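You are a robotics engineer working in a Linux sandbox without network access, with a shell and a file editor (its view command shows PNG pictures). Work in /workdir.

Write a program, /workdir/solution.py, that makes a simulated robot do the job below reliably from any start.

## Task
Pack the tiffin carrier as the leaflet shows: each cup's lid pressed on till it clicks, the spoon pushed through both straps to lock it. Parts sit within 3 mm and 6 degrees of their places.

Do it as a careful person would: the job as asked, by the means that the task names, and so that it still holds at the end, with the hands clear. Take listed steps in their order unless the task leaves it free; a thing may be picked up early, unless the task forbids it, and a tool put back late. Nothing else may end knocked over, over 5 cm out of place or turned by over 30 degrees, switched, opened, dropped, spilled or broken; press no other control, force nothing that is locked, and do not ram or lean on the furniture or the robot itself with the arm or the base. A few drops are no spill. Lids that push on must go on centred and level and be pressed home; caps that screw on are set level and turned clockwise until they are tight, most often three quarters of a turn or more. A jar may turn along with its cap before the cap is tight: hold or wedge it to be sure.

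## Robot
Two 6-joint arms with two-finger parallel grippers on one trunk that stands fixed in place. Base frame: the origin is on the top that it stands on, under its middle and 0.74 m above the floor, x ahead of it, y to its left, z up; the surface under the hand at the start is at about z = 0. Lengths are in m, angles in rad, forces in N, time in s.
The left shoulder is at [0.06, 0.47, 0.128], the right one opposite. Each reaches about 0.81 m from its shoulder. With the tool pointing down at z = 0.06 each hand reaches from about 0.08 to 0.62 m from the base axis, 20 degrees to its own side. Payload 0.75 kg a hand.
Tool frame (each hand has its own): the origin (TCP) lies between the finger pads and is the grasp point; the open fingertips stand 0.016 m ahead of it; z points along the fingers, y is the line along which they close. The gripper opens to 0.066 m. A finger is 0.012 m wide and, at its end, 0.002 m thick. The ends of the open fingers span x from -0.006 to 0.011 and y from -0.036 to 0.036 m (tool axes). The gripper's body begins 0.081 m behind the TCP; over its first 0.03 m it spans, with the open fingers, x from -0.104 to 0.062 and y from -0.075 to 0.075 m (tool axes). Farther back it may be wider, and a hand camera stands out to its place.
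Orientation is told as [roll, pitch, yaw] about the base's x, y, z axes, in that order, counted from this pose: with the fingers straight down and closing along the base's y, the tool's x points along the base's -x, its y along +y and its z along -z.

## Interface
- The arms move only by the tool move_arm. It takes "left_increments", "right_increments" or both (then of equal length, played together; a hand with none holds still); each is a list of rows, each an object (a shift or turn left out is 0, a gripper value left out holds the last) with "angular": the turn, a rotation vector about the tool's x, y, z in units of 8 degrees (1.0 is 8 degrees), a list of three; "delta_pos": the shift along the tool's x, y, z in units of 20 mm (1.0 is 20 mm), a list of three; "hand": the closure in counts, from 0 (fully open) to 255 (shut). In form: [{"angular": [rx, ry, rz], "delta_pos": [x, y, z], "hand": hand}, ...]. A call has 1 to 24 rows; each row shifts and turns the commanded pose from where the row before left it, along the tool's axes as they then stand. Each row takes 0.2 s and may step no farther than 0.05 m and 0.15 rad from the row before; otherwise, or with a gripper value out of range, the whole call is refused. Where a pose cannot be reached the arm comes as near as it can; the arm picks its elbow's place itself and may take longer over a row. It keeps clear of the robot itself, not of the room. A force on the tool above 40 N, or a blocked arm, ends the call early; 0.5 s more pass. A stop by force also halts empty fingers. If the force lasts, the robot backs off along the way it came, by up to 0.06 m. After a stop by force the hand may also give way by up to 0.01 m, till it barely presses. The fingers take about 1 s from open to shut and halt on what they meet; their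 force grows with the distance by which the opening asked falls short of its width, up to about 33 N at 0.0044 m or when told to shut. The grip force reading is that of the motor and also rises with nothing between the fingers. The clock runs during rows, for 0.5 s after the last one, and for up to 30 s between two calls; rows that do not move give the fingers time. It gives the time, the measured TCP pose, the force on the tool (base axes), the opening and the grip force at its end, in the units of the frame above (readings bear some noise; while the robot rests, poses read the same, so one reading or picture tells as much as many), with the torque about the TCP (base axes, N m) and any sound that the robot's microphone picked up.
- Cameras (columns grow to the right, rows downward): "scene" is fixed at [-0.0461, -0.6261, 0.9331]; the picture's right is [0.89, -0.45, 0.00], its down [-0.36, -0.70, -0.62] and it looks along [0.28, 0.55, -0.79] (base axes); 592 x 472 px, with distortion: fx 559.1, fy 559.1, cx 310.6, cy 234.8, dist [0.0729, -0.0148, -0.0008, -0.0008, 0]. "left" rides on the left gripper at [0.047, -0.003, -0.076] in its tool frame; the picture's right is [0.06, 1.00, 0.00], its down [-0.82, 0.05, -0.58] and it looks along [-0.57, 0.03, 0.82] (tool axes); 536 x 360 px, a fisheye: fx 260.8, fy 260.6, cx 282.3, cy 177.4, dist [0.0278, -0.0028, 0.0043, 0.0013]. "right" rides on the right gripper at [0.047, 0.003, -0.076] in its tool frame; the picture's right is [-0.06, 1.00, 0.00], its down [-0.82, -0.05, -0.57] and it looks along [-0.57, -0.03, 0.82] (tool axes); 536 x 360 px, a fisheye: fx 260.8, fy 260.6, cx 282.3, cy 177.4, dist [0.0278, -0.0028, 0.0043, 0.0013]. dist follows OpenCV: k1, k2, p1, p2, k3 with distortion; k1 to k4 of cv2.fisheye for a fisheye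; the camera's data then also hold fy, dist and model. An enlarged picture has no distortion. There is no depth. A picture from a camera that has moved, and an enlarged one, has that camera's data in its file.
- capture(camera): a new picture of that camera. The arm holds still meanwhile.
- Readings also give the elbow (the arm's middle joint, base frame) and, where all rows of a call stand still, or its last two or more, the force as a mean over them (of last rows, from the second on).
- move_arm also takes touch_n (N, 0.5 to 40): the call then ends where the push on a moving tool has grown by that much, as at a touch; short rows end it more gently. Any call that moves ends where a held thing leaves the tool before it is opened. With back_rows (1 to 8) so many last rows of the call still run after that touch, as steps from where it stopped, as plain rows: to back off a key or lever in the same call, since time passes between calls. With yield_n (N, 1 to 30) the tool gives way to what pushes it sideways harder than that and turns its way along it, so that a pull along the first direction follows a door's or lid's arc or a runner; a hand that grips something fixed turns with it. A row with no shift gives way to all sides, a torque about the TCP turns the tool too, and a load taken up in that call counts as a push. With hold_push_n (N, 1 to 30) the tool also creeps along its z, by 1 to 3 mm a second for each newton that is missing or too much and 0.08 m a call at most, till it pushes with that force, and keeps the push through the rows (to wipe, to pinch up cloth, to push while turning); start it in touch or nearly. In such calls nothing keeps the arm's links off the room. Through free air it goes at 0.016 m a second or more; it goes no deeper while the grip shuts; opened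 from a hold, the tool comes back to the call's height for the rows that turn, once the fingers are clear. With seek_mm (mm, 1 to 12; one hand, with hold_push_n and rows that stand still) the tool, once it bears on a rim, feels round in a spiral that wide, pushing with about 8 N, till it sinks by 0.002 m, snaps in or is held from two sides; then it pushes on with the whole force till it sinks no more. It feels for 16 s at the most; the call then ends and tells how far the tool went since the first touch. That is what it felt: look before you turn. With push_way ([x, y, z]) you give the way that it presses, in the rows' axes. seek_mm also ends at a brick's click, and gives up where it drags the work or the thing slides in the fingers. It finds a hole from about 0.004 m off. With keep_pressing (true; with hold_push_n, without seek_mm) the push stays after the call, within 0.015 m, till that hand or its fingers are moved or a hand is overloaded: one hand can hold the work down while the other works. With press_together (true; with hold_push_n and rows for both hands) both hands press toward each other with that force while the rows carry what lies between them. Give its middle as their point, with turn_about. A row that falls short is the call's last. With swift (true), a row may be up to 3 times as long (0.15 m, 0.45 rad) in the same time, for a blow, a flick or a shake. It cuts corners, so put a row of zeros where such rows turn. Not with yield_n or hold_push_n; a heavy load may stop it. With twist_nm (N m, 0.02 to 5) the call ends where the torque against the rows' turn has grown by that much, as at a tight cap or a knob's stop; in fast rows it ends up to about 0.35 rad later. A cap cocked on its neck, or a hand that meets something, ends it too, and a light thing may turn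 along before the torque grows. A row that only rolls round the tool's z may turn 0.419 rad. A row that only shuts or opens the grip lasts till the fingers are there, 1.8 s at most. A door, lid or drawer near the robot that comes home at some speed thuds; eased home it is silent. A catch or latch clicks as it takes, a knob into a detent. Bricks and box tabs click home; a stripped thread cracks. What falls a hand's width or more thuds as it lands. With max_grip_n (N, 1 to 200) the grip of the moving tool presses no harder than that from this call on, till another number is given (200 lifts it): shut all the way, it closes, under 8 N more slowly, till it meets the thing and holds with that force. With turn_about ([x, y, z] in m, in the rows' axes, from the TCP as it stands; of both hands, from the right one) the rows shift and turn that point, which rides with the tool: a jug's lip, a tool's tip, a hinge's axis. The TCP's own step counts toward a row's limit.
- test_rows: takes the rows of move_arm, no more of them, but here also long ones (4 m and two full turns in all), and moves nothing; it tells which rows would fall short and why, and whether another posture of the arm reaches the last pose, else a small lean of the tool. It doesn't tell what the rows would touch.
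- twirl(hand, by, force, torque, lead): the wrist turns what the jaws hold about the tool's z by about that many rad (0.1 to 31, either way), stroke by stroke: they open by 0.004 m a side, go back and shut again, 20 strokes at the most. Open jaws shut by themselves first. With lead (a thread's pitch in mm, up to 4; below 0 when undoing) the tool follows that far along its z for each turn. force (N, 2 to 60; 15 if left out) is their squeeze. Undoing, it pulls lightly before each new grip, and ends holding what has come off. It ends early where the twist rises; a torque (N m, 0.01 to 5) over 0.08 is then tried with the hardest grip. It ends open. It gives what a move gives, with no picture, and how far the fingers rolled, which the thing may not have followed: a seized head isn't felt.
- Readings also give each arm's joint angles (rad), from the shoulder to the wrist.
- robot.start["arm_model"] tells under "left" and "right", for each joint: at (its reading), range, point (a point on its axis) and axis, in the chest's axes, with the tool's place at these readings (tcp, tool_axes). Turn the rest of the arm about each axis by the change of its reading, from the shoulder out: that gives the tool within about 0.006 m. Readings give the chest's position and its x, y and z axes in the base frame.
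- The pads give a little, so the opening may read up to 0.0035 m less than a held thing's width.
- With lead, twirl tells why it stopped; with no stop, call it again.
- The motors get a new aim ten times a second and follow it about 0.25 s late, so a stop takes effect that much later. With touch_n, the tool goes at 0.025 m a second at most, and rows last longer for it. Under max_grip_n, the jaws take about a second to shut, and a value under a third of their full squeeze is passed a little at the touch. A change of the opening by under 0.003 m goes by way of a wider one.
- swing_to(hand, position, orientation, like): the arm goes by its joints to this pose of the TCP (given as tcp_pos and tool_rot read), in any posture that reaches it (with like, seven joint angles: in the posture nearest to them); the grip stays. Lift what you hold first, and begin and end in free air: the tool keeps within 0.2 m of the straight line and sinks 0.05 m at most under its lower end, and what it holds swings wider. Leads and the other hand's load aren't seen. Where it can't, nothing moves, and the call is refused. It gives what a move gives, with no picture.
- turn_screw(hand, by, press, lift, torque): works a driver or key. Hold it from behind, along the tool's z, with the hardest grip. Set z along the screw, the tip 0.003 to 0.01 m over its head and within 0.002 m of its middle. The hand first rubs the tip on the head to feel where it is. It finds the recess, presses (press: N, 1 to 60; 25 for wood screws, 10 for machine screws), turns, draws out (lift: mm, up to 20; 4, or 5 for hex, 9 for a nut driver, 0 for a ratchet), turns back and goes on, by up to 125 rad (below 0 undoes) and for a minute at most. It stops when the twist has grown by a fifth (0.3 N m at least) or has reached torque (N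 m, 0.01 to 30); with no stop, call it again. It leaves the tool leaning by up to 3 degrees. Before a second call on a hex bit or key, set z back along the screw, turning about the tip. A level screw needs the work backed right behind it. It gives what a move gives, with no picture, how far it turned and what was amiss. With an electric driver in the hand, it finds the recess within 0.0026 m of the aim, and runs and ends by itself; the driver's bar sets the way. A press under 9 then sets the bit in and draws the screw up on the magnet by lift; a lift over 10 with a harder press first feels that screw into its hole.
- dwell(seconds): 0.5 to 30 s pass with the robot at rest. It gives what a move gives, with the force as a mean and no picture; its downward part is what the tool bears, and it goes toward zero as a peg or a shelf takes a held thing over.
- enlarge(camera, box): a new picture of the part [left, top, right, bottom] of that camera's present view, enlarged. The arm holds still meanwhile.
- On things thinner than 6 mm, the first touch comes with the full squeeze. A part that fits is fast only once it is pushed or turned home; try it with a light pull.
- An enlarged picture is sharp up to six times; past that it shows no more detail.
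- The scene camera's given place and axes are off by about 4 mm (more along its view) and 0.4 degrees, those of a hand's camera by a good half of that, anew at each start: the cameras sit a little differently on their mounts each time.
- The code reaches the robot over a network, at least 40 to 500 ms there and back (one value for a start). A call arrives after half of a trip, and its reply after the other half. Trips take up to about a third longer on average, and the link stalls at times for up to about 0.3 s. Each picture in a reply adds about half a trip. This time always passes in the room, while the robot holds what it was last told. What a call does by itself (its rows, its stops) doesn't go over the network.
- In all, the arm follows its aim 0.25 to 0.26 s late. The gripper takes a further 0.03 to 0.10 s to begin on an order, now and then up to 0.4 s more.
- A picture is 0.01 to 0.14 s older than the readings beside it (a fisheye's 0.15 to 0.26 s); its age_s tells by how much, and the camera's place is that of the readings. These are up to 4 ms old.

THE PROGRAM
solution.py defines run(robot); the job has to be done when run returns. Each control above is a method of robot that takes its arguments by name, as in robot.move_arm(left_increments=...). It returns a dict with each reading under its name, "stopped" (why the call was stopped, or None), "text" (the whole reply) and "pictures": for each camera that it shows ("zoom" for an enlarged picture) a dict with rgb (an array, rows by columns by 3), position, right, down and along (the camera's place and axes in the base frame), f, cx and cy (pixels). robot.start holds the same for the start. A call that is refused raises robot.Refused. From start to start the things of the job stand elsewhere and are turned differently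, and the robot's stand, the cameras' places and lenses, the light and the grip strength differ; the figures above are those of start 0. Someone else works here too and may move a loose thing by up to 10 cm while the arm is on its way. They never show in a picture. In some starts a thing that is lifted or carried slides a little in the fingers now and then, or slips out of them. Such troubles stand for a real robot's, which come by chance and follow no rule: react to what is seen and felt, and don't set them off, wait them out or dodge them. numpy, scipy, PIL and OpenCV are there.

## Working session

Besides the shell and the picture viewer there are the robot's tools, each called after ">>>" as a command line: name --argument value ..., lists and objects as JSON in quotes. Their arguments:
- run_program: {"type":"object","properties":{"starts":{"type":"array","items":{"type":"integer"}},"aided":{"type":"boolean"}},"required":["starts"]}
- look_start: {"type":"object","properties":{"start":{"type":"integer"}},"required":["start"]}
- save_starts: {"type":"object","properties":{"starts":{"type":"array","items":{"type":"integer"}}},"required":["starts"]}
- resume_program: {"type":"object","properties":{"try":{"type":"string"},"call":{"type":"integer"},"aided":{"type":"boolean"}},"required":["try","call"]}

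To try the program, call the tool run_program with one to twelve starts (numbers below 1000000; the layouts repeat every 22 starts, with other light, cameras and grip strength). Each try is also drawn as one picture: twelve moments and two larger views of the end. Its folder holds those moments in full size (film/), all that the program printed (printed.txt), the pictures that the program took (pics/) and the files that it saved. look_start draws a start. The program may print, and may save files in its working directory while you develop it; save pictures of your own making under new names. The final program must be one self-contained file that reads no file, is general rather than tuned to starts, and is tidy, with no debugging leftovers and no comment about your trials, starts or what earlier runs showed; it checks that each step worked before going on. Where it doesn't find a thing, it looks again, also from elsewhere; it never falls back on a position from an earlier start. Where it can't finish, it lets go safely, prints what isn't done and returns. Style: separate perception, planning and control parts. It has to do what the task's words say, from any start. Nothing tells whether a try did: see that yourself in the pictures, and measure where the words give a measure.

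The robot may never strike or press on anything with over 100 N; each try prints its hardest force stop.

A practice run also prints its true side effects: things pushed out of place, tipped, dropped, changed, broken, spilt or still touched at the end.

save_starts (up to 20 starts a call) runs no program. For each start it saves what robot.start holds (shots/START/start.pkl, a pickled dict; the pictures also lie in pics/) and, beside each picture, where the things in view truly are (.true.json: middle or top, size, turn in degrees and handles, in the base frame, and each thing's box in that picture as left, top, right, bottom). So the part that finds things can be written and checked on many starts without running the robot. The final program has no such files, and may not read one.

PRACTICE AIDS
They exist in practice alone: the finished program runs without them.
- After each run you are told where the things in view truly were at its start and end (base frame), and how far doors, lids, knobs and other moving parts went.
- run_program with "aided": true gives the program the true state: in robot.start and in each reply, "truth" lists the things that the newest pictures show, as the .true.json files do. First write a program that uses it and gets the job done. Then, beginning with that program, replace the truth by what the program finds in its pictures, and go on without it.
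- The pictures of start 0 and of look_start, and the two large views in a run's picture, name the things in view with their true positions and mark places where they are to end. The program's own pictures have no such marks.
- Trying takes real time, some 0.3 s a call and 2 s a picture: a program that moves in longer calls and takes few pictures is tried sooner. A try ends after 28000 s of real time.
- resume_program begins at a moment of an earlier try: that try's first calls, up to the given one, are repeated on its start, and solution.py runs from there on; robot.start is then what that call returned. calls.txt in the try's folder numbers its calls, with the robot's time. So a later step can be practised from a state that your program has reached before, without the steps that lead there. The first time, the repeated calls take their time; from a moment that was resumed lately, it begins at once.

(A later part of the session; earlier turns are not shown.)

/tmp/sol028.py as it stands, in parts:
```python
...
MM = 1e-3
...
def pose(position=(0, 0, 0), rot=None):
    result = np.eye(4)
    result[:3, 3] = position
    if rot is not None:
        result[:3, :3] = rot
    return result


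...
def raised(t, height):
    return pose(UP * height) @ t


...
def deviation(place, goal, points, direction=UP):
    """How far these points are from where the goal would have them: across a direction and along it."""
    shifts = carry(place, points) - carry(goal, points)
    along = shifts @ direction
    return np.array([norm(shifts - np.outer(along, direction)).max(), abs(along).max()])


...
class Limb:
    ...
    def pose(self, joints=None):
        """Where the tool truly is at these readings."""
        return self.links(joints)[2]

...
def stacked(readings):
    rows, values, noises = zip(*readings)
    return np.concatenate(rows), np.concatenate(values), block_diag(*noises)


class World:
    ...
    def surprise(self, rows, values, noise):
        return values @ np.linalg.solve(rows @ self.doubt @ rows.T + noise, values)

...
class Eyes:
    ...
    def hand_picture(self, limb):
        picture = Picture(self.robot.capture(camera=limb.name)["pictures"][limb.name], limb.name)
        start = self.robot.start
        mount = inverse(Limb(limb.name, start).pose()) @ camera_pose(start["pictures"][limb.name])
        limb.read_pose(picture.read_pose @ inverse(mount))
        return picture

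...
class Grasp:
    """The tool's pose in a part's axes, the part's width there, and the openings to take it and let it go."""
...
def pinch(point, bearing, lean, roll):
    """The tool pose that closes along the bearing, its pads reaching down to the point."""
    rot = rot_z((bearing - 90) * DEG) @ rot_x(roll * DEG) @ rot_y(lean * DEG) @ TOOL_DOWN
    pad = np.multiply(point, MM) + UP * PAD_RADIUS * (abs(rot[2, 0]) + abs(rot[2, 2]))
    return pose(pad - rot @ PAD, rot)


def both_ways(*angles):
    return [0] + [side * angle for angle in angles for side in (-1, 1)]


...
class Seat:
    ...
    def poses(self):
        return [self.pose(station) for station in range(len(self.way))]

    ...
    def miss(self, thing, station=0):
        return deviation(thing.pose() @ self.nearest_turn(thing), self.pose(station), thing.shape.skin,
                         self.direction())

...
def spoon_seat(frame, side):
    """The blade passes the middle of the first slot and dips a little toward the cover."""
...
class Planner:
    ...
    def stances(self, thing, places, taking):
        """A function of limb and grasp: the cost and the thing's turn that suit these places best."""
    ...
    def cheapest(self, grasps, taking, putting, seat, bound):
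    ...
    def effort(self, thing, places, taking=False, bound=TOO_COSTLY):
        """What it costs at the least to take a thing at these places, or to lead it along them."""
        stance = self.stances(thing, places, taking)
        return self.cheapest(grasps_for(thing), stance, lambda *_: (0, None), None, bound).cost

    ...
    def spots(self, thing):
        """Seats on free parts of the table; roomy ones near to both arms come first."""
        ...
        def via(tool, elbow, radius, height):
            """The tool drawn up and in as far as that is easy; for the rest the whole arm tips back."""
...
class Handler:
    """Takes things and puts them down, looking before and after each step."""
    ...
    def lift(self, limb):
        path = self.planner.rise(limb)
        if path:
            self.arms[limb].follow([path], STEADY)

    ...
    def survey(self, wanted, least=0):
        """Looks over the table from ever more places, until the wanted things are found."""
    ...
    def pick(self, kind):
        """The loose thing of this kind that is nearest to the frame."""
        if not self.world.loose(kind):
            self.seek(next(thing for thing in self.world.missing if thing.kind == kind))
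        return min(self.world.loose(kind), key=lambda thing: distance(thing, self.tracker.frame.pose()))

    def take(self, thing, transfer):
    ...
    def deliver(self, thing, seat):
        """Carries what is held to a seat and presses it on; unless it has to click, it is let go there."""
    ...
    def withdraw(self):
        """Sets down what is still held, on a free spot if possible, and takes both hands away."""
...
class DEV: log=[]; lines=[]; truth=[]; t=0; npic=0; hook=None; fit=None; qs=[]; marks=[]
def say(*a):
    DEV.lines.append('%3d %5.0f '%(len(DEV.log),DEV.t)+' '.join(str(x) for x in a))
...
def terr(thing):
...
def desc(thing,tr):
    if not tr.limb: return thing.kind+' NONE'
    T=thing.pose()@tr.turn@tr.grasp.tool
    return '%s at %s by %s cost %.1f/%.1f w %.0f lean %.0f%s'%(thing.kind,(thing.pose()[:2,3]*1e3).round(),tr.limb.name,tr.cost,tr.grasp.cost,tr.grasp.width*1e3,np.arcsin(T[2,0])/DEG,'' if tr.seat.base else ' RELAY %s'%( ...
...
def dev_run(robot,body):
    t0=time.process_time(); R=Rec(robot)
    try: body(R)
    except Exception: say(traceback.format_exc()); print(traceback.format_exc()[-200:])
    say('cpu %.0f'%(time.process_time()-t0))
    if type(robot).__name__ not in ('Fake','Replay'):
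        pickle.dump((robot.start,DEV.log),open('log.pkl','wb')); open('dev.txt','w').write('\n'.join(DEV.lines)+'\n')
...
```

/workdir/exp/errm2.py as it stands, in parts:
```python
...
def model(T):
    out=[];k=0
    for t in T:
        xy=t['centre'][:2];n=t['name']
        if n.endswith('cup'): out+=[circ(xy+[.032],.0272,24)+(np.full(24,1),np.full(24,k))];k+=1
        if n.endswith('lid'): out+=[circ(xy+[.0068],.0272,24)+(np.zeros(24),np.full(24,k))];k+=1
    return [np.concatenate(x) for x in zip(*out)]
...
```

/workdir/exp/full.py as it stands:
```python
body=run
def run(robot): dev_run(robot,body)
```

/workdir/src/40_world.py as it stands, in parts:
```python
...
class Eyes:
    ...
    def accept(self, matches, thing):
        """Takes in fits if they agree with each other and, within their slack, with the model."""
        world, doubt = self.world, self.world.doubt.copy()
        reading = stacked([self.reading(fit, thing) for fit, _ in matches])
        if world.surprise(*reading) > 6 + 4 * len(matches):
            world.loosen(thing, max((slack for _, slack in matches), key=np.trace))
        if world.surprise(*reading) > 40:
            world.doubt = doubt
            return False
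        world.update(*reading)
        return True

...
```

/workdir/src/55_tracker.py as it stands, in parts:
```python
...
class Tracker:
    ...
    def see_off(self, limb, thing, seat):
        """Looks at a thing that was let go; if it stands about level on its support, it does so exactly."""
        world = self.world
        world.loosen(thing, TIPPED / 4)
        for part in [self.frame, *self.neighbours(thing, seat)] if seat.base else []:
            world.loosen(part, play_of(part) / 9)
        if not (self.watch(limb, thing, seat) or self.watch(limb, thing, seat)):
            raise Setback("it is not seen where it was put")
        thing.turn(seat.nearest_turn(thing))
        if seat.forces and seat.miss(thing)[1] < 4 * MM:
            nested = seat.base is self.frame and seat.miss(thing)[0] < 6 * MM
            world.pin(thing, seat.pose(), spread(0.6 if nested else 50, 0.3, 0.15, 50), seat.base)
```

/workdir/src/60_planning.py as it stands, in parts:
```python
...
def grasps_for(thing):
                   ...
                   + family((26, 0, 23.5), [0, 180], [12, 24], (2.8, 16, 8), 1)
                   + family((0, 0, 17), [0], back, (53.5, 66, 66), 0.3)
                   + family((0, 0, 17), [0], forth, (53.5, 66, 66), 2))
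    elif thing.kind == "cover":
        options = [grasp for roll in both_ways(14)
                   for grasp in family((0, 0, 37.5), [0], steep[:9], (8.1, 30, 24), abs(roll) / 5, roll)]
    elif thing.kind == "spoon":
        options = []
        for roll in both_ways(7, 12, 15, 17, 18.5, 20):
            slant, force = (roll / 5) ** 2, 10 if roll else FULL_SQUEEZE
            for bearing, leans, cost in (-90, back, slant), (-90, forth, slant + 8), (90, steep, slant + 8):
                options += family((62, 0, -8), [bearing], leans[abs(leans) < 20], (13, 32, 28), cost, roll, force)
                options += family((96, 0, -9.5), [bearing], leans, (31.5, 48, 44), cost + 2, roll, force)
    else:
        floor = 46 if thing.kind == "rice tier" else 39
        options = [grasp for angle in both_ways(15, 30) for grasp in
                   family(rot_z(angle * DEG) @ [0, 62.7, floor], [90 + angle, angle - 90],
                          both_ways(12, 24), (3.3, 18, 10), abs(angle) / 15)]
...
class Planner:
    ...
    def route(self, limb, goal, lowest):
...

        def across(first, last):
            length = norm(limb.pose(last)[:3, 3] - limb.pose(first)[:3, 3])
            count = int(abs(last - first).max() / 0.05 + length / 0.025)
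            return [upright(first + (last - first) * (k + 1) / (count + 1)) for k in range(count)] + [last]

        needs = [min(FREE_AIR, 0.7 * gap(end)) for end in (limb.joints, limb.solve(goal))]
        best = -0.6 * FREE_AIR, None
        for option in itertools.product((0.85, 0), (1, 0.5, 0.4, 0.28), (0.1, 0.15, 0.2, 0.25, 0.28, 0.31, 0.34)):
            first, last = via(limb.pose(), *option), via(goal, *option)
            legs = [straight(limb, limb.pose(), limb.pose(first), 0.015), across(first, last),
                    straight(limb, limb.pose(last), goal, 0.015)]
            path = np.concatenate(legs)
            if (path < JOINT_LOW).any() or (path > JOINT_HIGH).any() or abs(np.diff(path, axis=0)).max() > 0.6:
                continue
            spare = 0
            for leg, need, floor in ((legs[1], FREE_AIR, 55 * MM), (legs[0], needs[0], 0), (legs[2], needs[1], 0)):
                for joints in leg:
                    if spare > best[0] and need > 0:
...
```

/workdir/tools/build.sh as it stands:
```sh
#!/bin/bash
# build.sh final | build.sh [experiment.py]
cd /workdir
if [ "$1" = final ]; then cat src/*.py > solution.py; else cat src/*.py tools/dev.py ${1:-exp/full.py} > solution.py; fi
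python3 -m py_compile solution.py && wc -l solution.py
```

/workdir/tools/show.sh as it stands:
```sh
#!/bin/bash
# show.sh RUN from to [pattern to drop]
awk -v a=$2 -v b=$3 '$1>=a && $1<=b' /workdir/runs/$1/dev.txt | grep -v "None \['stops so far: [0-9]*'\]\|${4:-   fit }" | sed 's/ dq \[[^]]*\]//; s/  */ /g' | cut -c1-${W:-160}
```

View /workdir/v/a.png

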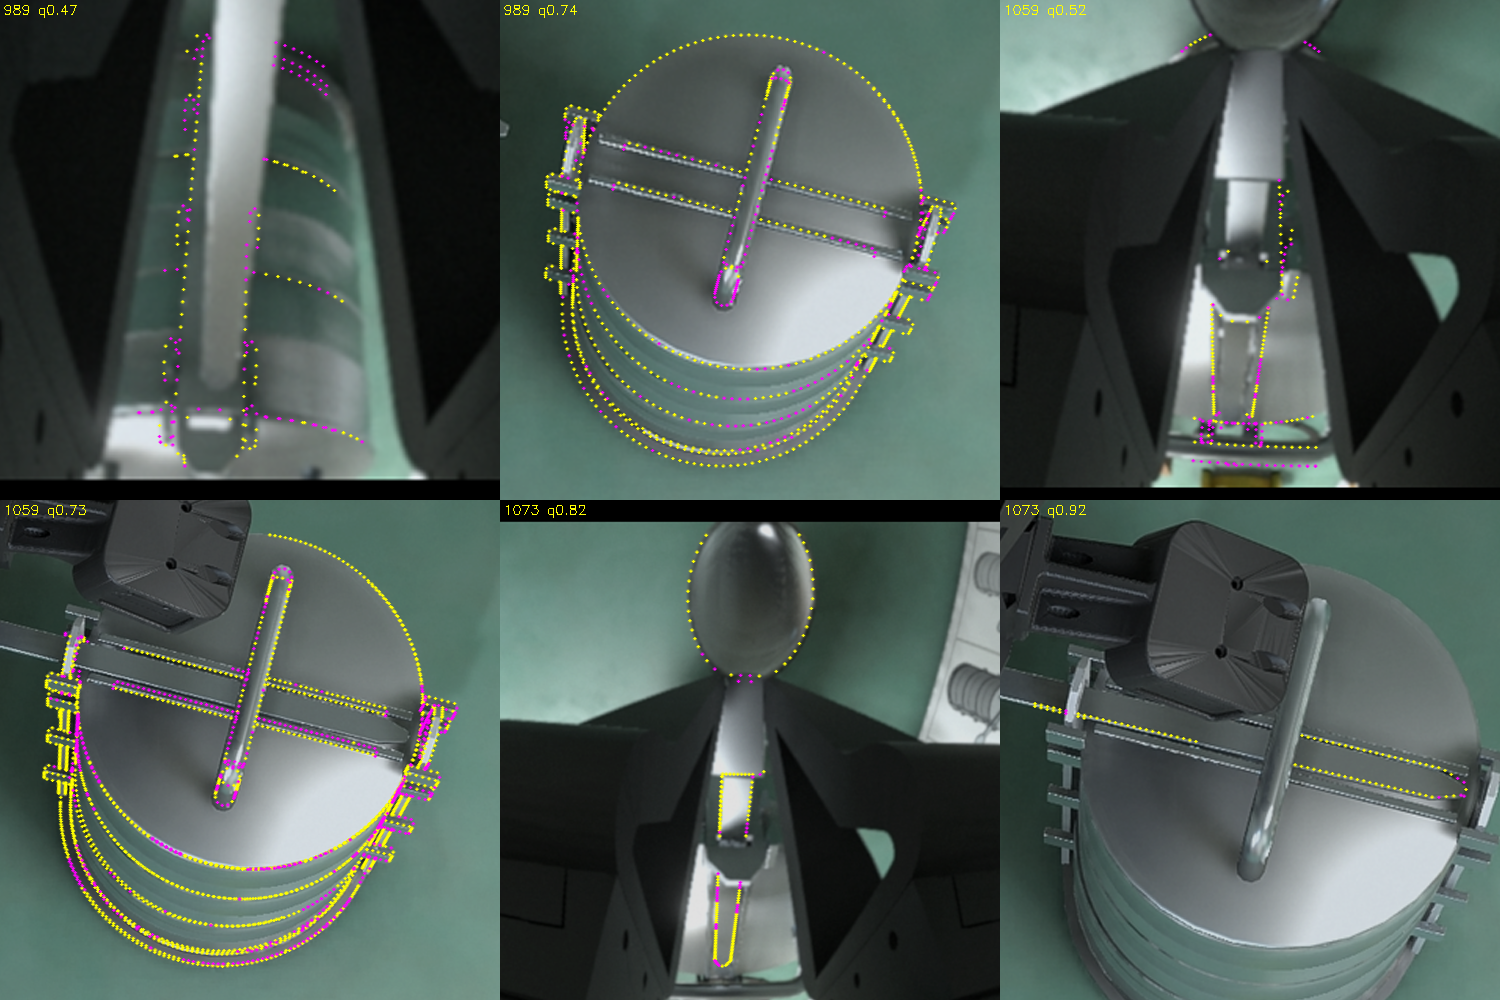

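```bash
cd /workdir; cat exp/s3.py; cat tools/sub.py; grep -h "== plan spoon.*right" runs/0[12]*_start{19,41,63,85,107,129,151,14,36,58,80,102,124,146}/dev.txt 2>/dev/null | head -20; grep "== plan spoon" runs/028_start173/dev.txt; head -12 runs/028_start173/dev.txt | cut -c1-150
```

```text
def body(robot):
    h=Handler(robot); h.survey(list(h.world.missing),least=2)
    sp=h.pick('spoon'); P=h.planner; rng=np.random.default_rng(int(robot.start['pictures']['scene']['f']*1000))
    def G(lean,x,force): return Grasp(pinch((x,0,-8-abs(lean)/15),-90,lean,0),(32 if x>90 else 13 if x>55 else 15 if x>41 else 10)*MM,(50 if x>90 else 32)*MM,(46 if x>90 else 28)*MM,0,force)
    def good():
        out=[]; S=P.spots(sp)
        for k in rng.permutation(len(S)):
            spot=S[k]
            if distance(sp,spot.pose())>0.06 and all(P.cheapest([G(l,x,10)],P.stances(sp,[spot.pose()],True),lambda *_:(0,None),spot,12).limb for l,x in ((-50,96),(-38,25),(-15,96))): yield spot
    def plan(gs):
        taking=P.stances(sp,[sp.pose()],True)
        if not P.cheapest(gs,taking,lambda *_:(0,None),None,30).limb: return
        for spot in good():
            t=P.cheapest(gs,taking,P.stances(sp,spot.poses(),True),spot,40)
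            if t.limb: return t
    cfg=[(-45,x,f) for x in (96,62,48,25) for f in (10,200)]+[(-15,96,200),(-28,62,200)]
    for k in rng.permutation(len(cfg)):
        g=G(*cfg[k])
        try:
            if sp in h.world.missing: h.seek(sp)
            tr=plan([g])
            if not tr:
                tr=plan(grasps_for(sp)[:40])
                if not tr: say('## noplan'); break
                h.take(sp,tr); h.deliver(sp,tr.seat); tr=plan([g])
            if not tr: say('## cfg',cfg[k],'noplan'); continue
            h.take(sp,tr); w0=h.limb.opening
            t0=[t['tilt'] for t in DEV.truth if t['name']=='locking spoon']
            say('## cfg',cfg[k],h.limb.name,'w %.1f'%(w0*1e3),t0)
            h.lift(h.limb); T=h.limb.pose()
            for i in range(2):
                h.approach(h.limb,tr.seat.pose(2)@inverse(sp.local),0.2); h.approach(h.limb,T,0.2)
            h.eyes.hand_picture(h.limb)
            say('##     held w %.1f'%(h.limb.opening*1e3),[t['tilt'] for t in DEV.truth if t['name']=='locking spoon'])
            h.deliver(sp,tr.seat)
        except Setback as e:
            say('##     setback',e)
            if sp.bearer: h.withdraw()
        except Unfinished as e: say('## end',e); break
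    h.withdraw()
def run(robot): dev_run(robot,body)
def sub(f,a,b):
    import glob; f=glob.glob('/workdir/src/%s*'%f)[0] if len(f)==2 else f
    s=open(f).read(); assert s.count(a)==1,(f,s.count(a),a); open(f,'w').write(s.replace(a,b))
962  1326 == plan spoon at [ 615. -112.] by right cost 18.5/5.5 w 13 lean -0 RELAY [180. -40.] cpu 3
982  1368 == plan spoon at [ 615. -113.] by right cost 18.6/5.5 w 13 lean -0 RELAY [180. -40.] cpu 3
943  1255 == plan spoon at [ 618. -108.] by right cost 29.5/16.0 w 13 lean -0 RELAY [180. -40.] cpu 2
843  1040 == plan spoon at [560. -63.] by right cost 18.0/5.5 w 13 lean -0 RELAY [220.  -0.] cpu 2
862  1078 == plan spoon at [560. -63.] by right cost 18.1/5.5 w 13 lean -0 RELAY [220.  -0.] cpu 3
771   970 == plan spoon at [561. -63.] by right cost 23.0/11.6 w 13 lean -0 RELAY [220.  -0.] cpu 3
784   999 == plan spoon at [561. -63.] by right cost 23.2/13.7 w 13 lean -0 RELAY [220.  -0.] cpu 2
843  1345 == plan spoon at [571. -59.] by right cost 26.0/16.0 w 13 lean -0 RELAY [180.  40.] cpu 3
794  1015 == plan spoon at [575. -54.] by right cost 25.1/16.0 w 13 lean -0 RELAY [220.  -0.] cpu 2
881  1233 == plan spoon at [570. -62.] by right cost 26.3/16.0 w 13 lean -1 RELAY [220.  -0.] cpu 2
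920  1269 == plan spoon at [565. -62.] by right cost 26.9/13.7 w 13 lean -1 RELAY [220.  -0.] cpu 2
1147  1618 == plan spoon NONE cpu 2
  2     6   mv l [301 470 310] miss [1.2 0.3 0.3] dq [ 3.5  4.4 -4.7 -2.9  0.8 -0.4] F [6.9, 0.1, 6.7]
  5    14   mv r [  60 -880  310] miss [-0.2 -0.4 -0.3] dq [ 1.5  1.3 -0.8 -4.3 -0.5  3.2] F [-0.8, -13.0, 10.3]
 16    30   mv l [300 471 310] miss [ 0.3  0.6 -0. ] dq [ 1.5 -0.1  0.1  1.2 -1.6  1.7] F [-0.6, 1.2, -1.7]
 17    30    fit left mount n 198 q 0.77 sur 3 [-2.   1.5 -0.8 -3.3  3.8  1.2]
 17    30    fit left align n 715 q 0.67 sur 3 [ 9.2 20.9 -2.7 47.3 -5.5 11.3]
 20    39   mv r [ 360 -329  310] miss [ 0.3  0.6 -0.5] dq [ 2.1  0.2  1.3 -1.5 -3.3  1.3] F [-1.4, -0.2, -2.1]
 21    39    fit right mount n 197 q 0.76 sur 3 [-0.6  2.5  2.1 -1.8  1.   4.2]
 21    39    fit right align n 682 q 0.82 sur 2 [-7.3 -2.1 -1.3 -9.1 -7.9 41.7]
 23    44   mv r [ 281 -420  310] miss [ 0.6  0.  -0.3] dq [-1.8  1.  -0.2  1.9 -1.8  0.3] F [3.6, 2.0, 3.4]
 24    44    fit right mount n 198 q 0.71 sur 0 [ 0.   0.1  0.1 -0.9  0.8  2.2]
 24    44    fit right align n 324 q 0.79 sur 1 [-1.7  0.7 -0.5  0.3 -1.  -0.4]
 24    44 == plan rice tier at [164. 267.] by left cost 0.4/0.0 w 3 lean -0 cpu 0
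```

```bash
cd /workdir; cat > /tmp/e.py <<'E'
import sys; sys.path.insert(0,'tools'); from sub import sub
sub('40','''        """Takes in fits if they agree with each other and, within their slack, with the model."""
        world, doubt = self.world, self.world.doubt.copy()
        reading = stacked([self.reading(fit, thing) for fit, _ in matches])
        if world.surprise(*reading) > 6 + 4 * len(matches):
''','''        """Takes in fits, the best first, if they agree with each other and, within their slack, with the model."""
        world, doubt = self.world, self.world.doubt.copy()
        reading = stacked([self.reading(fit, thing) for fit, _ in matches])
        if world.surprise(*reading) > 6 + 4 * len(matches):
            if matches[-1].fit.quality < min(0.63, matches[0].fit.quality - 0.08):
                return False
''')
sub('55','''        if seat.forces and seat.miss(thing)[1] < 4 * MM:
''','''        if seat.forces and deviation(raised(thing.pose(), 2 * MM), seat.pose(), thing.shape.skin)[1] < 6 * MM:
''')
sub('60','''        for option in itertools.product((0.85, 0), (1, 0.5, 0.4, 0.28), (0.1, 0.15, 0.2, 0.25, 0.28, 0.31, 0.34)):
            first, last = via(limb.pose(), *option), via(goal, *option)
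''','''        heights = 0.1, 0.15, 0.2, 0.25, 0.28, 0.31, 0.34
        for swing, *option in itertools.product(both_ways(0.12), (0.85, 0), (1, 0.5, 0.4, 0.28), heights):
            first, last = via(limb.pose(), *option), via(goal, *option) + swing * np.eye(6)[0]
''')
sub('60','both_ways(7, 12, 15, 17, 18.5, 20):\n            slant, force = (roll / 5) ** 2,','both_ways(7, 12, 15, 17, 19, 21, 23, 26, 29):\n            slant, force = min((roll / 5) ** 2, 0.7 * abs(roll)),')
E
python3 /tmp/e.py; cat > exp/s4.py <<'E'
def body(robot):
    h=Handler(robot); h.survey(list(h.world.missing),least=2)
    sp=h.pick('spoon'); P=h.planner; rng=np.random.default_rng(int(robot.start['pictures']['scene']['f']*1000))
    roll=rng.choice([23,26,29,32])
    gs=[Grasp(pinch((62,0,-8),-90,lean,s*roll),13*MM,32*MM,28*MM,abs(lean)/2,10) for s in (-1,1) for lean in (0,-15)]
    seat=spoon_seat(h.tracker.frame,0)
    taking=P.stances(sp,[sp.pose()],True)
    tr=min((P.cheapest(gs,taking,P.stances(sp,spot.poses(),True),spot,60) for spot in P.spots(sp)[:40]),key=lambda t:t.cost)
    say('## roll',roll,desc(sp,tr), P.effort(sp,[sp.pose()],True))
    tilt=lambda: [t['tilt'] for t in DEV.truth if t['name']=='locking spoon']
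    try:
        h.take(sp,tr); w0=h.limb.opening
        say('##     w %.1f'%(w0*1e3),tilt(),h.limb.joints.round(2).tolist())
        h.lift(h.limb); h.eyes.hand_picture(h.limb)
        say('##     lifted w %.1f'%(h.limb.opening*1e3),tilt())
        h.deliver(sp,tr.seat); say('##     put',tilt(),terr(sp))
    except Setback as e:
        say('##     setback',e)
    h.withdraw()
def run(robot): dev_run(robot,body)
E
bash tools/build.sh exp/s4.py
```

```text
2403 solution.py
```

>>> run_program --starts '[173,151,129,107,85,63,146,124]' --aided true

```text
start 173: the program ran to its end; ended at 89 s after 45 calls; force stops 0; side effects: none; picture: runs/029_start173/film.png
truly, at the start (base frame, m): tiffin frame middle [0.368, 0.138, 0.102], turned 63.0 degrees; rice tier middle [0.171, 0.267, 0.031], turned 5.0 degrees; empty tier middle [0.39, 0.397, 0.031], turned -5.0 degrees; pickle cup middle [0.186, 0.037, 0.016], turned 167.0 degrees; pickle cup middle [0.521, 0.062, 0.016], turned -160.0 degrees; pickle cup middle [0.175, 0.129, 0.016], turned 45.0 degrees; empty tier middle [0.514, 0.605, 0.031], turned -57.0 degrees; chutney cup middle [0.249, -0.096, 0.016], turned -90.0 degrees; chutney cup middle [0.145, -0.072, 0.016], turned -11.0 degrees; chutney cup middle [0.442, -0.031, 0.016], turned 141.0 degrees; tiffin cover middle [0.283, 0.572, 0.025], turned -18.0 degrees; locking spoon middle [0.613, -0.112, 0.013], turned -62.0 degrees; cup lid middle [0.348, -0.11, 0.01], turned 64.0 degrees; cup lid middle [0.431, -0.132, 0.01], turned 87.0 degrees; cup lid middle [0.199, -0.191, 0.01], turned 143.0 degrees; cup lid middle [0.08, -0.205, 0.01], turned -90.0 degrees
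truly, at the end (base frame, m): tiffin frame middle [0.368, 0.138, 0.102], turned 63.0 degrees; rice tier middle [0.171, 0.267, 0.031], turned 5.0 degrees; empty tier middle [0.39, 0.397, 0.031], turned -5.0 degrees; pickle cup middle [0.186, 0.037, 0.016], turned 167.0 degrees; pickle cup middle [0.521, 0.062, 0.016], turned -160.0 degrees; pickle cup middle [0.175, 0.129, 0.016], turned 45.0 degrees; empty tier middle [0.514, 0.605, 0.031], turned -57.0 degrees; chutney cup middle [0.249, -0.096, 0.016], turned -90.0 degrees; chutney cup middle [0.145, -0.072, 0.016], turned -11.0 degrees; chutney cup middle [0.442, -0.031, 0.016], turned 141.0 degrees; tiffin cover middle [0.283, 0.572, 0.025], turned -18.0 degrees; locking spoon middle [0.609, -0.114, 0.013], turned -57.0 degrees; cup lid middle [0.348, -0.11, 0.01], turned 64.0 degrees; cup lid middle [0.431, -0.132, 0.01], turned 87.0 degrees; cup lid middle [0.199, -0.191, 0.01], turned 143.0 degrees; cup lid middle [0.08, -0.205, 0.01], turned -90.0 degrees

start 151: the program ran to its end; ended at 83 s after 46 calls; force stops 0; side effects: none; picture: runs/029_start151/film.png
truly, at the start (base frame, m): tiffin frame middle [0.368, 0.138, 0.102], turned 63.0 degrees; rice tier middle [0.171, 0.267, 0.031], turned 5.0 degrees; empty tier middle [0.39, 0.397, 0.031], turned -5.0 degrees; pickle cup middle [0.186, 0.037, 0.016], turned 167.0 degrees; pickle cup middle [0.521, 0.062, 0.016], turned -160.0 degrees; pickle cup middle [0.175, 0.129, 0.016], turned 45.0 degrees; empty tier middle [0.514, 0.605, 0.031], turned -57.0 degrees; chutney cup middle [0.249, -0.096, 0.016], turned -90.0 degrees; chutney cup middle [0.145, -0.072, 0.016], turned -11.0 degrees; chutney cup middle [0.442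, -0.031, 0.016], turned 141.0 degrees; tiffin cover middle [0.283, 0.572, 0.025], turned -18.0 degrees; locking spoon middle [0.613, -0.112, 0.013], turned -62.0 degrees; cup lid middle [0.348, -0.11, 0.01], turned 64.0 degrees; cup lid middle [0.431, -0.132, 0.01], turned 87.0 degrees; cup lid middle [0.199, -0.191, 0.01], turned 143.0 degrees; cup lid middle [0.08, -0.205, 0.01], turned -90.0 degrees
truly, at the end (base frame, m): tiffin frame middle [0.368, 0.138, 0.102], turned 63.0 degrees; rice tier middle [0.171, 0.267, 0.031], turned 5.0 degrees; empty tier middle [0.39, 0.397, 0.031], turned -5.0 degrees; pickle cup middle [0.186, 0.037, 0.016], turned 167.0 degrees; pickle cup middle [0.521, 0.062, 0.016], turned -160.0 degrees; pickle cup middle [0.175, 0.129, 0.016], turned 45.0 degrees; empty tier middle [0.514, 0.605, 0.031], turned -57.0 degrees; chutney cup middle [0.249, -0.096, 0.016], turned -90.0 degrees; chutney cup middle [0.145, -0.072, 0.016], turned -11.0 degrees; chutney cup middle [0.442, -0.031, 0.016], turned 141.0 degrees; tiffin cover middle [0.283, 0.572, 0.025], turned -18.0 degrees; locking spoon middle [0.61, -0.113, 0.013], turned -57.0 degrees; cup lid middle [0.348, -0.11, 0.01], turned 64.0 degrees; cup lid middle [0.431, -0.132, 0.01], turned 87.0 degrees; cup lid middle [0.199, -0.191, 0.01], turned 143.0 degrees; cup lid middle [0.08, -0.205, 0.01], turned -90.0 degrees

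start 129: the program ran to its end; ended at 79 s after 45 calls; force stops 0; side effects: none; picture: runs/029_start129/film.png
truly, at the start (base frame, m): tiffin frame middle [0.368, 0.138, 0.102], turned 63.0 degrees; rice tier middle [0.171, 0.267, 0.031], turned 5.0 degrees; empty tier middle [0.39, 0.397, 0.031], turned -5.0 degrees; pickle cup middle [0.186, 0.037, 0.016], turned 167.0 degrees; pickle cup middle [0.521, 0.062, 0.016], turned -160.0 degrees; pickle cup middle [0.175, 0.129, 0.016], turned 45.0 degrees; empty tier middle [0.514, 0.605, 0.031], turned -57.0 degrees; chutney cup middle [0.249, -0.096, 0.016], turned -90.0 degrees; chutney cup middle [0.145, -0.072, 0.016], turned -11.0 degrees; chutney cup middle [0.442, -0.031, 0.016], turned 141.0 degrees; tiffin cover middle [0.283, 0.572, 0.025], turned -18.0 degrees; locking spoon middle [0.613, -0.112, 0.013], turned -62.0 degrees; cup lid middle [0.348, -0.11, 0.01], turned 64.0 degrees; cup lid middle [0.431, -0.132, 0.01], turned 87.0 degrees; cup lid middle [0.199, -0.191, 0.01], turned 143.0 degrees; cup lid middle [0.08, -0.205, 0.01], turned -90.0 degrees
truly, at the end (base frame, m): tiffin frame middle [0.368, 0.138, 0.102], turned 63.0 degrees; rice tier middle [0.171, 0.267, 0.031], turned 5.0 degrees; empty tier middle [0.39, 0.397, 0.031], turned -5.0 degrees; pickle cup middle [0.186, 0.037, 0.016], turned 167.0 degrees; pickle cup middle [0.521, 0.062, 0.016], turned -160.0 degrees; pickle cup middle [0.175, 0.129, 0.016], turned 45.0 degrees; empty tier middle [0.514, 0.605, 0.031], turned -57.0 degrees; chutney cup middle [0.249, -0.096, 0.016], turned -90.0 degrees; chutney cup middle [0.145, -0.072, 0.016], turned -11.0 degrees; chutney cup middle [0.442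, -0.031, 0.016], turned 141.0 degrees; tiffin cover middle [0.283, 0.572, 0.025], turned -18.0 degrees; locking spoon middle [0.61, -0.113, 0.013], turned -58.0 degrees; cup lid middle [0.348, -0.11, 0.01], turned 64.0 degrees; cup lid middle [0.431, -0.132, 0.01], turned 87.0 degrees; cup lid middle [0.199, -0.191, 0.01], turned 143.0 degrees; cup lid middle [0.08, -0.205, 0.01], turned -90.0 degrees

start 107: the program ran to its end; ended at 95 s after 45 calls; force stops 0; side effects: none; picture: runs/029_start107/film.png
truly, at the start (base frame, m): tiffin frame middle [0.368, 0.138, 0.102], turned 63.0 degrees; rice tier middle [0.171, 0.267, 0.031], turned 5.0 degrees; empty tier middle [0.39, 0.397, 0.031], turned -5.0 degrees; pickle cup middle [0.186, 0.037, 0.016], turned 167.0 degrees; pickle cup middle [0.521, 0.062, 0.016], turned -160.0 degrees; pickle cup middle [0.175, 0.129, 0.016], turned 45.0 degrees; empty tier middle [0.514, 0.605, 0.031], turned -57.0 degrees; chutney cup middle [0.249, -0.096, 0.016], turned -90.0 degrees; chutney cup middle [0.145, -0.072, 0.016], turned -11.0 degrees; chutney cup middle [0.442, -0.031, 0.016], turned 141.0 degrees; tiffin cover middle [0.283, 0.572, 0.025], turned -18.0 degrees; locking spoon middle [0.613, -0.112, 0.013], turned -62.0 degrees; cup lid middle [0.348, -0.11, 0.01], turned 64.0 degrees; cup lid middle [0.431, -0.132, 0.01], turned 87.0 degrees; cup lid middle [0.199, -0.191, 0.01], turned 143.0 degrees; cup lid middle [0.08, -0.205, 0.01], turned -90.0 degrees
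truly, at the end (base frame, m): tiffin frame middle [0.368, 0.138, 0.102], turned 63.0 degrees; rice tier middle [0.171, 0.267, 0.031], turned 5.0 degrees; empty tier middle [0.39, 0.397, 0.031], turned -5.0 degrees; pickle cup middle [0.186, 0.037, 0.016], turned 167.0 degrees; pickle cup middle [0.521, 0.062, 0.016], turned -160.0 degrees; pickle cup middle [0.175, 0.129, 0.016], turned 45.0 degrees; empty tier middle [0.514, 0.605, 0.031], turned -57.0 degrees; chutney cup middle [0.249, -0.096, 0.016], turned -90.0 degrees; chutney cup middle [0.145, -0.072, 0.016], turned -11.0 degrees; chutney cup middle [0.442, -0.031, 0.016], turned 141.0 degrees; tiffin cover middle [0.283, 0.572, 0.025], turned -18.0 degrees; locking spoon middle [0.608, -0.114, 0.013], turned -59.0 degrees; cup lid middle [0.348, -0.11, 0.01], turned 64.0 degrees; cup lid middle [0.431, -0.132, 0.01], turned 87.0 degrees; cup lid middle [0.199, -0.191, 0.01], turned 143.0 degrees; cup lid middle [0.08, -0.205, 0.01], turned -90.0 degrees

start 85: the program ran to its end; ended at 75 s after 41 calls; force stops 0; side effects: none; picture: runs/029_start85/film.png
truly, at the start (base frame, m): tiffin frame middle [0.368, 0.138, 0.102], turned 63.0 degrees; rice tier middle [0.171, 0.267, 0.031], turned 5.0 degrees; empty tier middle [0.39, 0.397, 0.031], turned -5.0 degrees; pickle cup middle [0.186, 0.037, 0.016], turned 167.0 degrees; pickle cup middle [0.521, 0.062, 0.016], turned -160.0 degrees; pickle cup middle [0.175, 0.129, 0.016], turned 45.0 degrees; empty tier middle [0.514, 0.605, 0.031], turned -57.0 degrees; chutney cup middle [0.249, -0.096, 0.016], turned -90.0 degrees; chutney cup middle [0.145, -0.072, 0.016], turned -11.0 degrees; chutney cup middle [0.442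, -0.031, 0.016], turned 141.0 degrees; tiffin cover middle [0.283, 0.572, 0.025], turned -18.0 degrees; locking spoon middle [0.613, -0.112, 0.013], turned -62.0 degrees; cup lid middle [0.348, -0.11, 0.01], turned 64.0 degrees; cup lid middle [0.431, -0.132, 0.01], turned 87.0 degrees; cup lid middle [0.199, -0.191, 0.01], turned 143.0 degrees; cup lid middle [0.08, -0.205, 0.01], turned -90.0 degrees
truly, at the end (base frame, m): tiffin frame middle [0.368, 0.138, 0.102], turned 63.0 degrees; rice tier middle [0.171, 0.267, 0.031], turned 5.0 degrees; empty tier middle [0.39, 0.397, 0.031], turned -5.0 degrees; pickle cup middle [0.186, 0.037, 0.016], turned 167.0 degrees; pickle cup middle [0.521, 0.062, 0.016], turned -160.0 degrees; pickle cup middle [0.175, 0.129, 0.016], turned 45.0 degrees; empty tier middle [0.514, 0.605, 0.031], turned -57.0 degrees; chutney cup middle [0.249, -0.096, 0.016], turned -90.0 degrees; chutney cup middle [0.145, -0.072, 0.016], turned -11.0 degrees; chutney cup middle [0.442, -0.031, 0.016], turned 141.0 degrees; tiffin cover middle [0.283, 0.572, 0.025], turned -18.0 degrees; locking spoon middle [0.61, -0.113, 0.013], turned -58.0 degrees; cup lid middle [0.348, -0.11, 0.01], turned 64.0 degrees; cup lid middle [0.431, -0.132, 0.01], turned 87.0 degrees; cup lid middle [0.199, -0.191, 0.01], turned 143.0 degrees; cup lid middle [0.08, -0.205, 0.01], turned -90.0 degrees

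start 63: the program ran to its end; ended at 87 s after 41 calls; force stops 0; side effects: none; picture: runs/029_start63/film.png
truly, at the start (base frame, m): tiffin frame middle [0.368, 0.138, 0.102], turned 63.0 degrees; rice tier middle [0.171, 0.267, 0.031], turned 5.0 degrees; empty tier middle [0.39, 0.397, 0.031], turned -5.0 degrees; pickle cup middle [0.186, 0.037, 0.016], turned 167.0 degrees; pickle cup middle [0.521, 0.062, 0.016], turned -160.0 degrees; pickle cup middle [0.175, 0.129, 0.016], turned 45.0 degrees; empty tier middle [0.514, 0.605, 0.031], turned -57.0 degrees; chutney cup middle [0.249, -0.096, 0.016], turned -90.0 degrees; chutney cup middle [0.145, -0.072, 0.016], turned -11.0 degrees; chutney cup middle [0.442, -0.031, 0.016], turned 141.0 degrees; tiffin cover middle [0.283, 0.572, 0.025], turned -18.0 degrees; locking spoon middle [0.613, -0.112, 0.013], turned -62.0 degrees; cup lid middle [0.348, -0.11, 0.01], turned 64.0 degrees; cup lid middle [0.431, -0.132, 0.01], turned 87.0 degrees; cup lid middle [0.199, -0.191, 0.01], turned 143.0 degrees; cup lid middle [0.08, -0.205, 0.01], turned -90.0 degrees
truly, at the end (base frame, m): tiffin frame middle [0.368, 0.138, 0.102], turned 63.0 degrees; rice tier middle [0.171, 0.267, 0.031], turned 5.0 degrees; empty tier middle [0.39, 0.397, 0.031], turned -5.0 degrees; pickle cup middle [0.186, 0.037, 0.016], turned 167.0 degrees; pickle cup middle [0.521, 0.062, 0.016], turned -160.0 degrees; pickle cup middle [0.175, 0.129, 0.016], turned 45.0 degrees; empty tier middle [0.514, 0.605, 0.031], turned -57.0 degrees; chutney cup middle [0.249, -0.096, 0.016], turned -90.0 degrees; chutney cup middle [0.145, -0.072, 0.016], turned -11.0 degrees; chutney cup middle [0.442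, -0.031, 0.016], turned 141.0 degrees; tiffin cover middle [0.283, 0.572, 0.025], turned -18.0 degrees; locking spoon middle [0.607, -0.115, 0.013], turned -59.0 degrees; cup lid middle [0.348, -0.11, 0.01], turned 64.0 degrees; cup lid middle [0.431, -0.132, 0.01], turned 87.0 degrees; cup lid middle [0.199, -0.191, 0.01], turned 143.0 degrees; cup lid middle [0.08, -0.205, 0.01], turned -90.0 degrees

start 146: the program ran to its end; ended at 185 s after 129 calls; force stops 0; side effects: none; picture: runs/029_start146/film.png
truly, at the start (base frame, m): tiffin frame middle [0.374, 0.233, 0.102], turned -93.0 degrees; rice tier middle [0.177, 0.313, 0.031], turned 172.0 degrees; empty tier middle [0.412, 0.424, 0.031], turned -87.0 degrees; pickle cup middle [0.153, -0.002, 0.016], turned -128.0 degrees; pickle cup middle [0.41, 0.108, 0.016], turned -163.0 degrees; pickle cup middle [0.09, 0.151, 0.016], turned 51.0 degrees; empty tier middle [0.491, 0.688, 0.031], turned 29.0 degrees; chutney cup middle [0.239, 0.201, 0.016], turned 127.0 degrees; chutney cup middle [0.317, -0.003, 0.016], turned -91.0 degrees; chutney cup middle [0.278, 0.102, 0.016], turned 136.0 degrees; tiffin cover middle [0.204, 0.638, 0.025], turned 102.0 degrees; locking spoon middle [0.572, -0.052, 0.013], turned -57.0 degrees; cup lid middle [0.245, -0.084, 0.01], turned -90.0 degrees; cup lid middle [0.053, -0.09, 0.01], turned 15.0 degrees; cup lid middle [0.435, -0.024, 0.01], turned -26.0 degrees; cup lid middle [0.149, -0.154, 0.01], turned -60.0 degrees
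truly, at the end (base frame, m): tiffin frame middle [0.374, 0.233, 0.102], turned -93.0 degrees; rice tier middle [0.177, 0.313, 0.031], turned 172.0 degrees; empty tier middle [0.412, 0.424, 0.031], turned -87.0 degrees; pickle cup middle [0.153, -0.002, 0.016], turned -128.0 degrees; pickle cup middle [0.41, 0.108, 0.016], turned -163.0 degrees; pickle cup middle [0.09, 0.151, 0.016], turned 51.0 degrees; empty tier middle [0.491, 0.688, 0.031], turned 29.0 degrees; chutney cup middle [0.239, 0.201, 0.016], turned 127.0 degrees; chutney cup middle [0.317, -0.003, 0.016], turned -91.0 degrees; chutney cup middle [0.278, 0.102, 0.016], turned 136.0 degrees; tiffin cover middle [0.204, 0.638, 0.025], turned 102.0 degrees; locking spoon middle [0.566, -0.056, 0.013], turned -52.0 degrees; cup lid middle [0.245, -0.084, 0.01], turned -90.0 degrees; cup lid middle [0.053, -0.09, 0.01], turned 15.0 degrees; cup lid middle [0.435, -0.024, 0.01], turned -26.0 degrees; cup lid middle [0.149, -0.154, 0.01], turned -60.0 degrees

start 124: the program ran to its end; ended at 79 s after 45 calls; force stops 0; side effects: none; picture: runs/029_start124/film.png
truly, at the start (base frame, m): tiffin frame middle [0.374, 0.233, 0.102], turned -93.0 degrees; rice tier middle [0.177, 0.313, 0.031], turned 172.0 degrees; empty tier middle [0.412, 0.424, 0.031], turned -87.0 degrees; pickle cup middle [0.153, -0.002, 0.016], turned -128.0 degrees; pickle cup middle [0.41, 0.108, 0.016], turned -163.0 degrees; pickle cup middle [0.09, 0.151, 0.016], turned 51.0 degrees; empty tier middle [0.491, 0.688, 0.031], turned 29.0 degrees; chutney cup middle [0.239, 0.201, 0.016], turned 127.0 degrees; chutney cup middle [0.317, -0.003, 0.016], turned -91.0 degrees; chutney cup middle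 [0.278, 0.102, 0.016], turned 136.0 degrees; tiffin cover middle [0.204, 0.638, 0.025], turned 102.0 degrees; locking spoon middle [0.572, -0.052, 0.013], turned -57.0 degrees; cup lid middle [0.245, -0.084, 0.01], turned -90.0 degrees; cup lid middle [0.053, -0.09, 0.01], turned 15.0 degrees; cup lid middle [0.435, -0.024, 0.01], turned -26.0 degrees; cup lid middle [0.149, -0.154, 0.01], turned -60.0 degrees
truly, at the end (base frame, m): tiffin frame middle [0.374, 0.233, 0.102], turned -93.0 degrees; rice tier middle [0.177, 0.313, 0.031], turned 172.0 degrees; empty tier middle [0.412, 0.424, 0.031], turned -87.0 degrees; pickle cup middle [0.153, -0.002, 0.016], turned -128.0 degrees; pickle cup middle [0.41, 0.108, 0.016], turned -163.0 degrees; pickle cup middle [0.09, 0.151, 0.016], turned 51.0 degrees; empty tier middle [0.491, 0.688, 0.031], turned 29.0 degrees; chutney cup middle [0.239, 0.201, 0.016], turned 127.0 degrees; chutney cup middle [0.317, -0.003, 0.016], turned -91.0 degrees; chutney cup middle [0.278, 0.102, 0.016], turned 136.0 degrees; tiffin cover middle [0.204, 0.638, 0.025], turned 102.0 degrees; locking spoon middle [0.565, -0.057, 0.013], turned -52.0 degrees; cup lid middle [0.245, -0.084, 0.01], turned -90.0 degrees; cup lid middle [0.053, -0.09, 0.01], turned 15.0 degrees; cup lid middle [0.435, -0.024, 0.01], turned -26.0 degrees; cup lid middle [0.149, -0.154, 0.01], turned -60.0 degrees
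```

```bash
cd /workdir; for s in 173 151 129 107 85 63 146 124; do echo $s; grep "##\|grip 0.0" runs/029_start$s/dev.txt | cut -c1-170; done; W=150 bash tools/show.sh 029_start173 28 45;  sed -n 1,45p src/20_robot.py
```

```text
173
 24    43 ## roll 29 spoon at [ 611. -106.] by right cost 7.9/0.0 w 13 lean 0 RELAY [ 220. -240.] 19.47571998163438
 40    73   grip 0.0 -> 1.5 29.9
 41    74 ##     setback the fingers missed it
151
 24    39 ## roll 26 spoon at [ 618. -103.] by right cost 7.5/0.0 w 13 lean 0 RELAY [ 260. -240.] 19.675802168874867
 41    68   grip 0.0 -> 2.0 10.2
 42    69 ##     setback the fingers missed it
129
 24    36 ## roll 26 spoon at [ 624. -106.] by right cost 8.0/0.0 w 13 lean -0 RELAY [540. -80.] 21.192132640732915
 40    64   grip 0.0 -> 2.0 9.6
 41    65 ##     setback the fingers missed it
107
 24    46 ## roll 26 spoon at [ 618. -109.] by right cost 6.4/0.0 w 13 lean 0 RELAY [ 420. -200.] 18.70718109877357
 40    77   grip 0.0 -> 2.3 0.2
 41    79 ##     setback the fingers missed it
85
 21    34 ## roll 32 spoon at [ 615. -113.] by right cost 6.7/0.0 w 13 lean -0 RELAY [ 420. -200.] 16.433455846707474
 36    60   grip 0.0 -> 1.9 10.7
 37    61 ##     setback the fingers missed it
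63
 24    45 ## roll 26 spoon at [ 612. -107.] by right cost 5.7/0.0 w 13 lean 1 RELAY [ 220. -240.] 17.851824468301704
 36    70   grip 0.0 -> 1.7 14.4
 37    72 ##     setback the fingers missed it
146
111   138 ## roll 29 spoon at [569. -63.] by right cost 7.0/0.0 w 13 lean -0 RELAY [500. -40.] 16.560896359556267
124   169   grip 0.0 -> 3.4 0.6
125   170 ##     setback the fingers missed it
124
 23    36 ## roll 32 spoon at [576. -53.] by right cost 7.3/0.0 w 13 lean -0 RELAY [ 180. -200.] 17.18083364865334
 40    63   grip 0.0 -> 1.6 32.1
 41    65 ##     setback the fingers missed it
 28 53 see frame True n 548 q s79/s71 sur 1 [-0.2 0.1 -0. ] [-0. -0. 0.] err [-6.4 1.6 -0.3] yaw 0.7 tilt 0.0/0
 29 56 mv r [ 604 -177 86] miss [-0.1 -1. -2.3] F [12.2, 6.9, 1.5]
 30 57 grip 66.0 -> 66.0 0.0
 31 57 see spoon True n 129 q r88/r88 sur 1 [ 1.4 0.7 -1.3] [ 0.3 -0. 0.2] err [-0.5 5.9 -5.6] yaw 0.1 tilt 0.3/0
 32 60 mv r [ 622 -169 43] miss [ 0.4 -0.5 -1.5] F [3.5, 1.6, -2.1]
 33 60 see spoon True n 254 q r85/r85 sur 1 [ 0.2 0.1 -0. ] [-0. 0. -0.1] err [-2.7 4.3 -0.4] yaw 0.2 tilt 0.1/0
 34 62 mv r [ 633 -163 27] miss [ 1.3 -0. 2.3] F [-6.4, -3.0, -2.6]
 35 64 mv r [ 634 -164 27] miss [ 1.2 -1.3 5.4] F [0.9, 0.8, 2.3]
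 36 66 mv r [ 635 -162 26] miss [1.8 0.2 4.6] F [15.3, 8.3, 4.6]
 37 67 mv r [ 635 -162 26] miss [ 1.4 -0. 4.6] F [-10.5, -5.4, -1.1]
 38 69 mv r [ 635 -162 26] miss [ 1.3 -0.1 4.6] F [10.2, 6.2, 4.0]
 39 70 mv r [ 635 -162 26] miss [ 1.3 -0. 4.5] F [0.8, 0.8, 2.8]
 40 73 grip 0.0 -> 1.5 29.9
 41 74 grip 32.0 -> 31.3 0.0
 41 74 ** SETBACK the fingers missed it
 41 74 ## setback the fingers missed it
 42 77 mv r [ 633 -162 75] miss [-1.3 0.1 -0.7] F [0.5, 0.3, -0.4]
 45 89 mv r [ 60 -880 310] miss [0.1 0.4 0.5] F [0.5, -0.5, 0.7]
 45 89 cpu 14
# ======================================================================================
# Models: the robot
#
# Joint vectors hold waist, shoulder, elbow, forearm roll, wrist pitch and wrist roll,
# with the right arm's signs for both arms.
# ======================================================================================

UPPER_ARM, UPPER_ARM_BEND, FOREARM, HAND_LENGTH = 0.3059, 0.1961, 0.3, 0.1998
JOINT_LOW = np.array([-3.05, -1.81, 0.035, -3.05, -1.83, -3.05])
JOINT_HIGH = np.array([3.05, 1.22, 3.10, 3.05, 2.19, 3.05])
TOOL_DOWN = np.diag([-1.0, 1.0, -1.0])
PAD, PAD_RADIUS = np.array([3.1, 0, 11]) * MM, 5 * MM
FULL_OPENING, FULL_SQUEEZE = 66 * MM, 200


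def finger(side):
    """A finger, in tool axes but with y counted from its pad."""
    def slab(*sections, drawn):
        return Hull([(x, side * y, z) for z, xs, ys in sections for x in xs for y in ys], drawn)
    return Shape(slab((16, (-1.9, 8.1), (0, 1.7)), (-34, (-17.8, 18.8), (4, 21.1)), drawn=True),
                 slab((-31, (-20, 19), (4, 23)), (-47, (-25, 30), (5, 26)),
                      (-62, (-28, 30), (6, 26)), (-77, (-20, 22), (6, 26)), drawn=False))


FINGERS = {side: finger(side) for side in (-1, 1)}
PALM = Shape(box((-24, 27), (-76, 76), (-110, -76)), box((20, 62), (-13, 13), (-97, -71)),
             box((-116, -30), (-26, 26), (-142, -94)), box((-42, 30), (-32, 32), (-225, -85)))
UPPER_ARM_SHAPE = Shape(box((-23, 23), (-23, 23), (100, 320)), box((-22, 85), (-45, 45), (265, 330)))
FOREARM_SHAPE = Shape(box((-28, 28), (-40, 40), (-25, 325)))
ARM_BASE = Shape(Tube(0, 48, 0, 150), Tube(0, 70, 0, 80), Tube(0, 108, 0, 14),
                 box((-200, 0), (-50, 50), (0, 50)))
HEAD_POLE = Shape(Tube(0, 52, 0, 45), Tube(0, 42, 0, 90), box((-180, -140), (-20, 20), (560, 715)),
                  Hull([(x + u, v, z) for u, v in ring(20) for x, z in ((5, 90), (-158, 565))]),
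                  Hull([(x, y, z) for x, z in ((-155, 680), (-130, 708), (-92, 676), (-116, 648))
                        for y in (-38, 86)]))


def fingers_at(tool, opening):
    return [(shape, tool @ pose([0, side * opening / 2, 0])) for side, shape in FINGERS.items()]


def link_poses(joints):
    """Upper arm, forearm and tool, seen from the shoulder."""
    upper = rot_z(joints[0]) @ rot_y(joints[1])
    fore = upper @ rot_y(joints[2])
```

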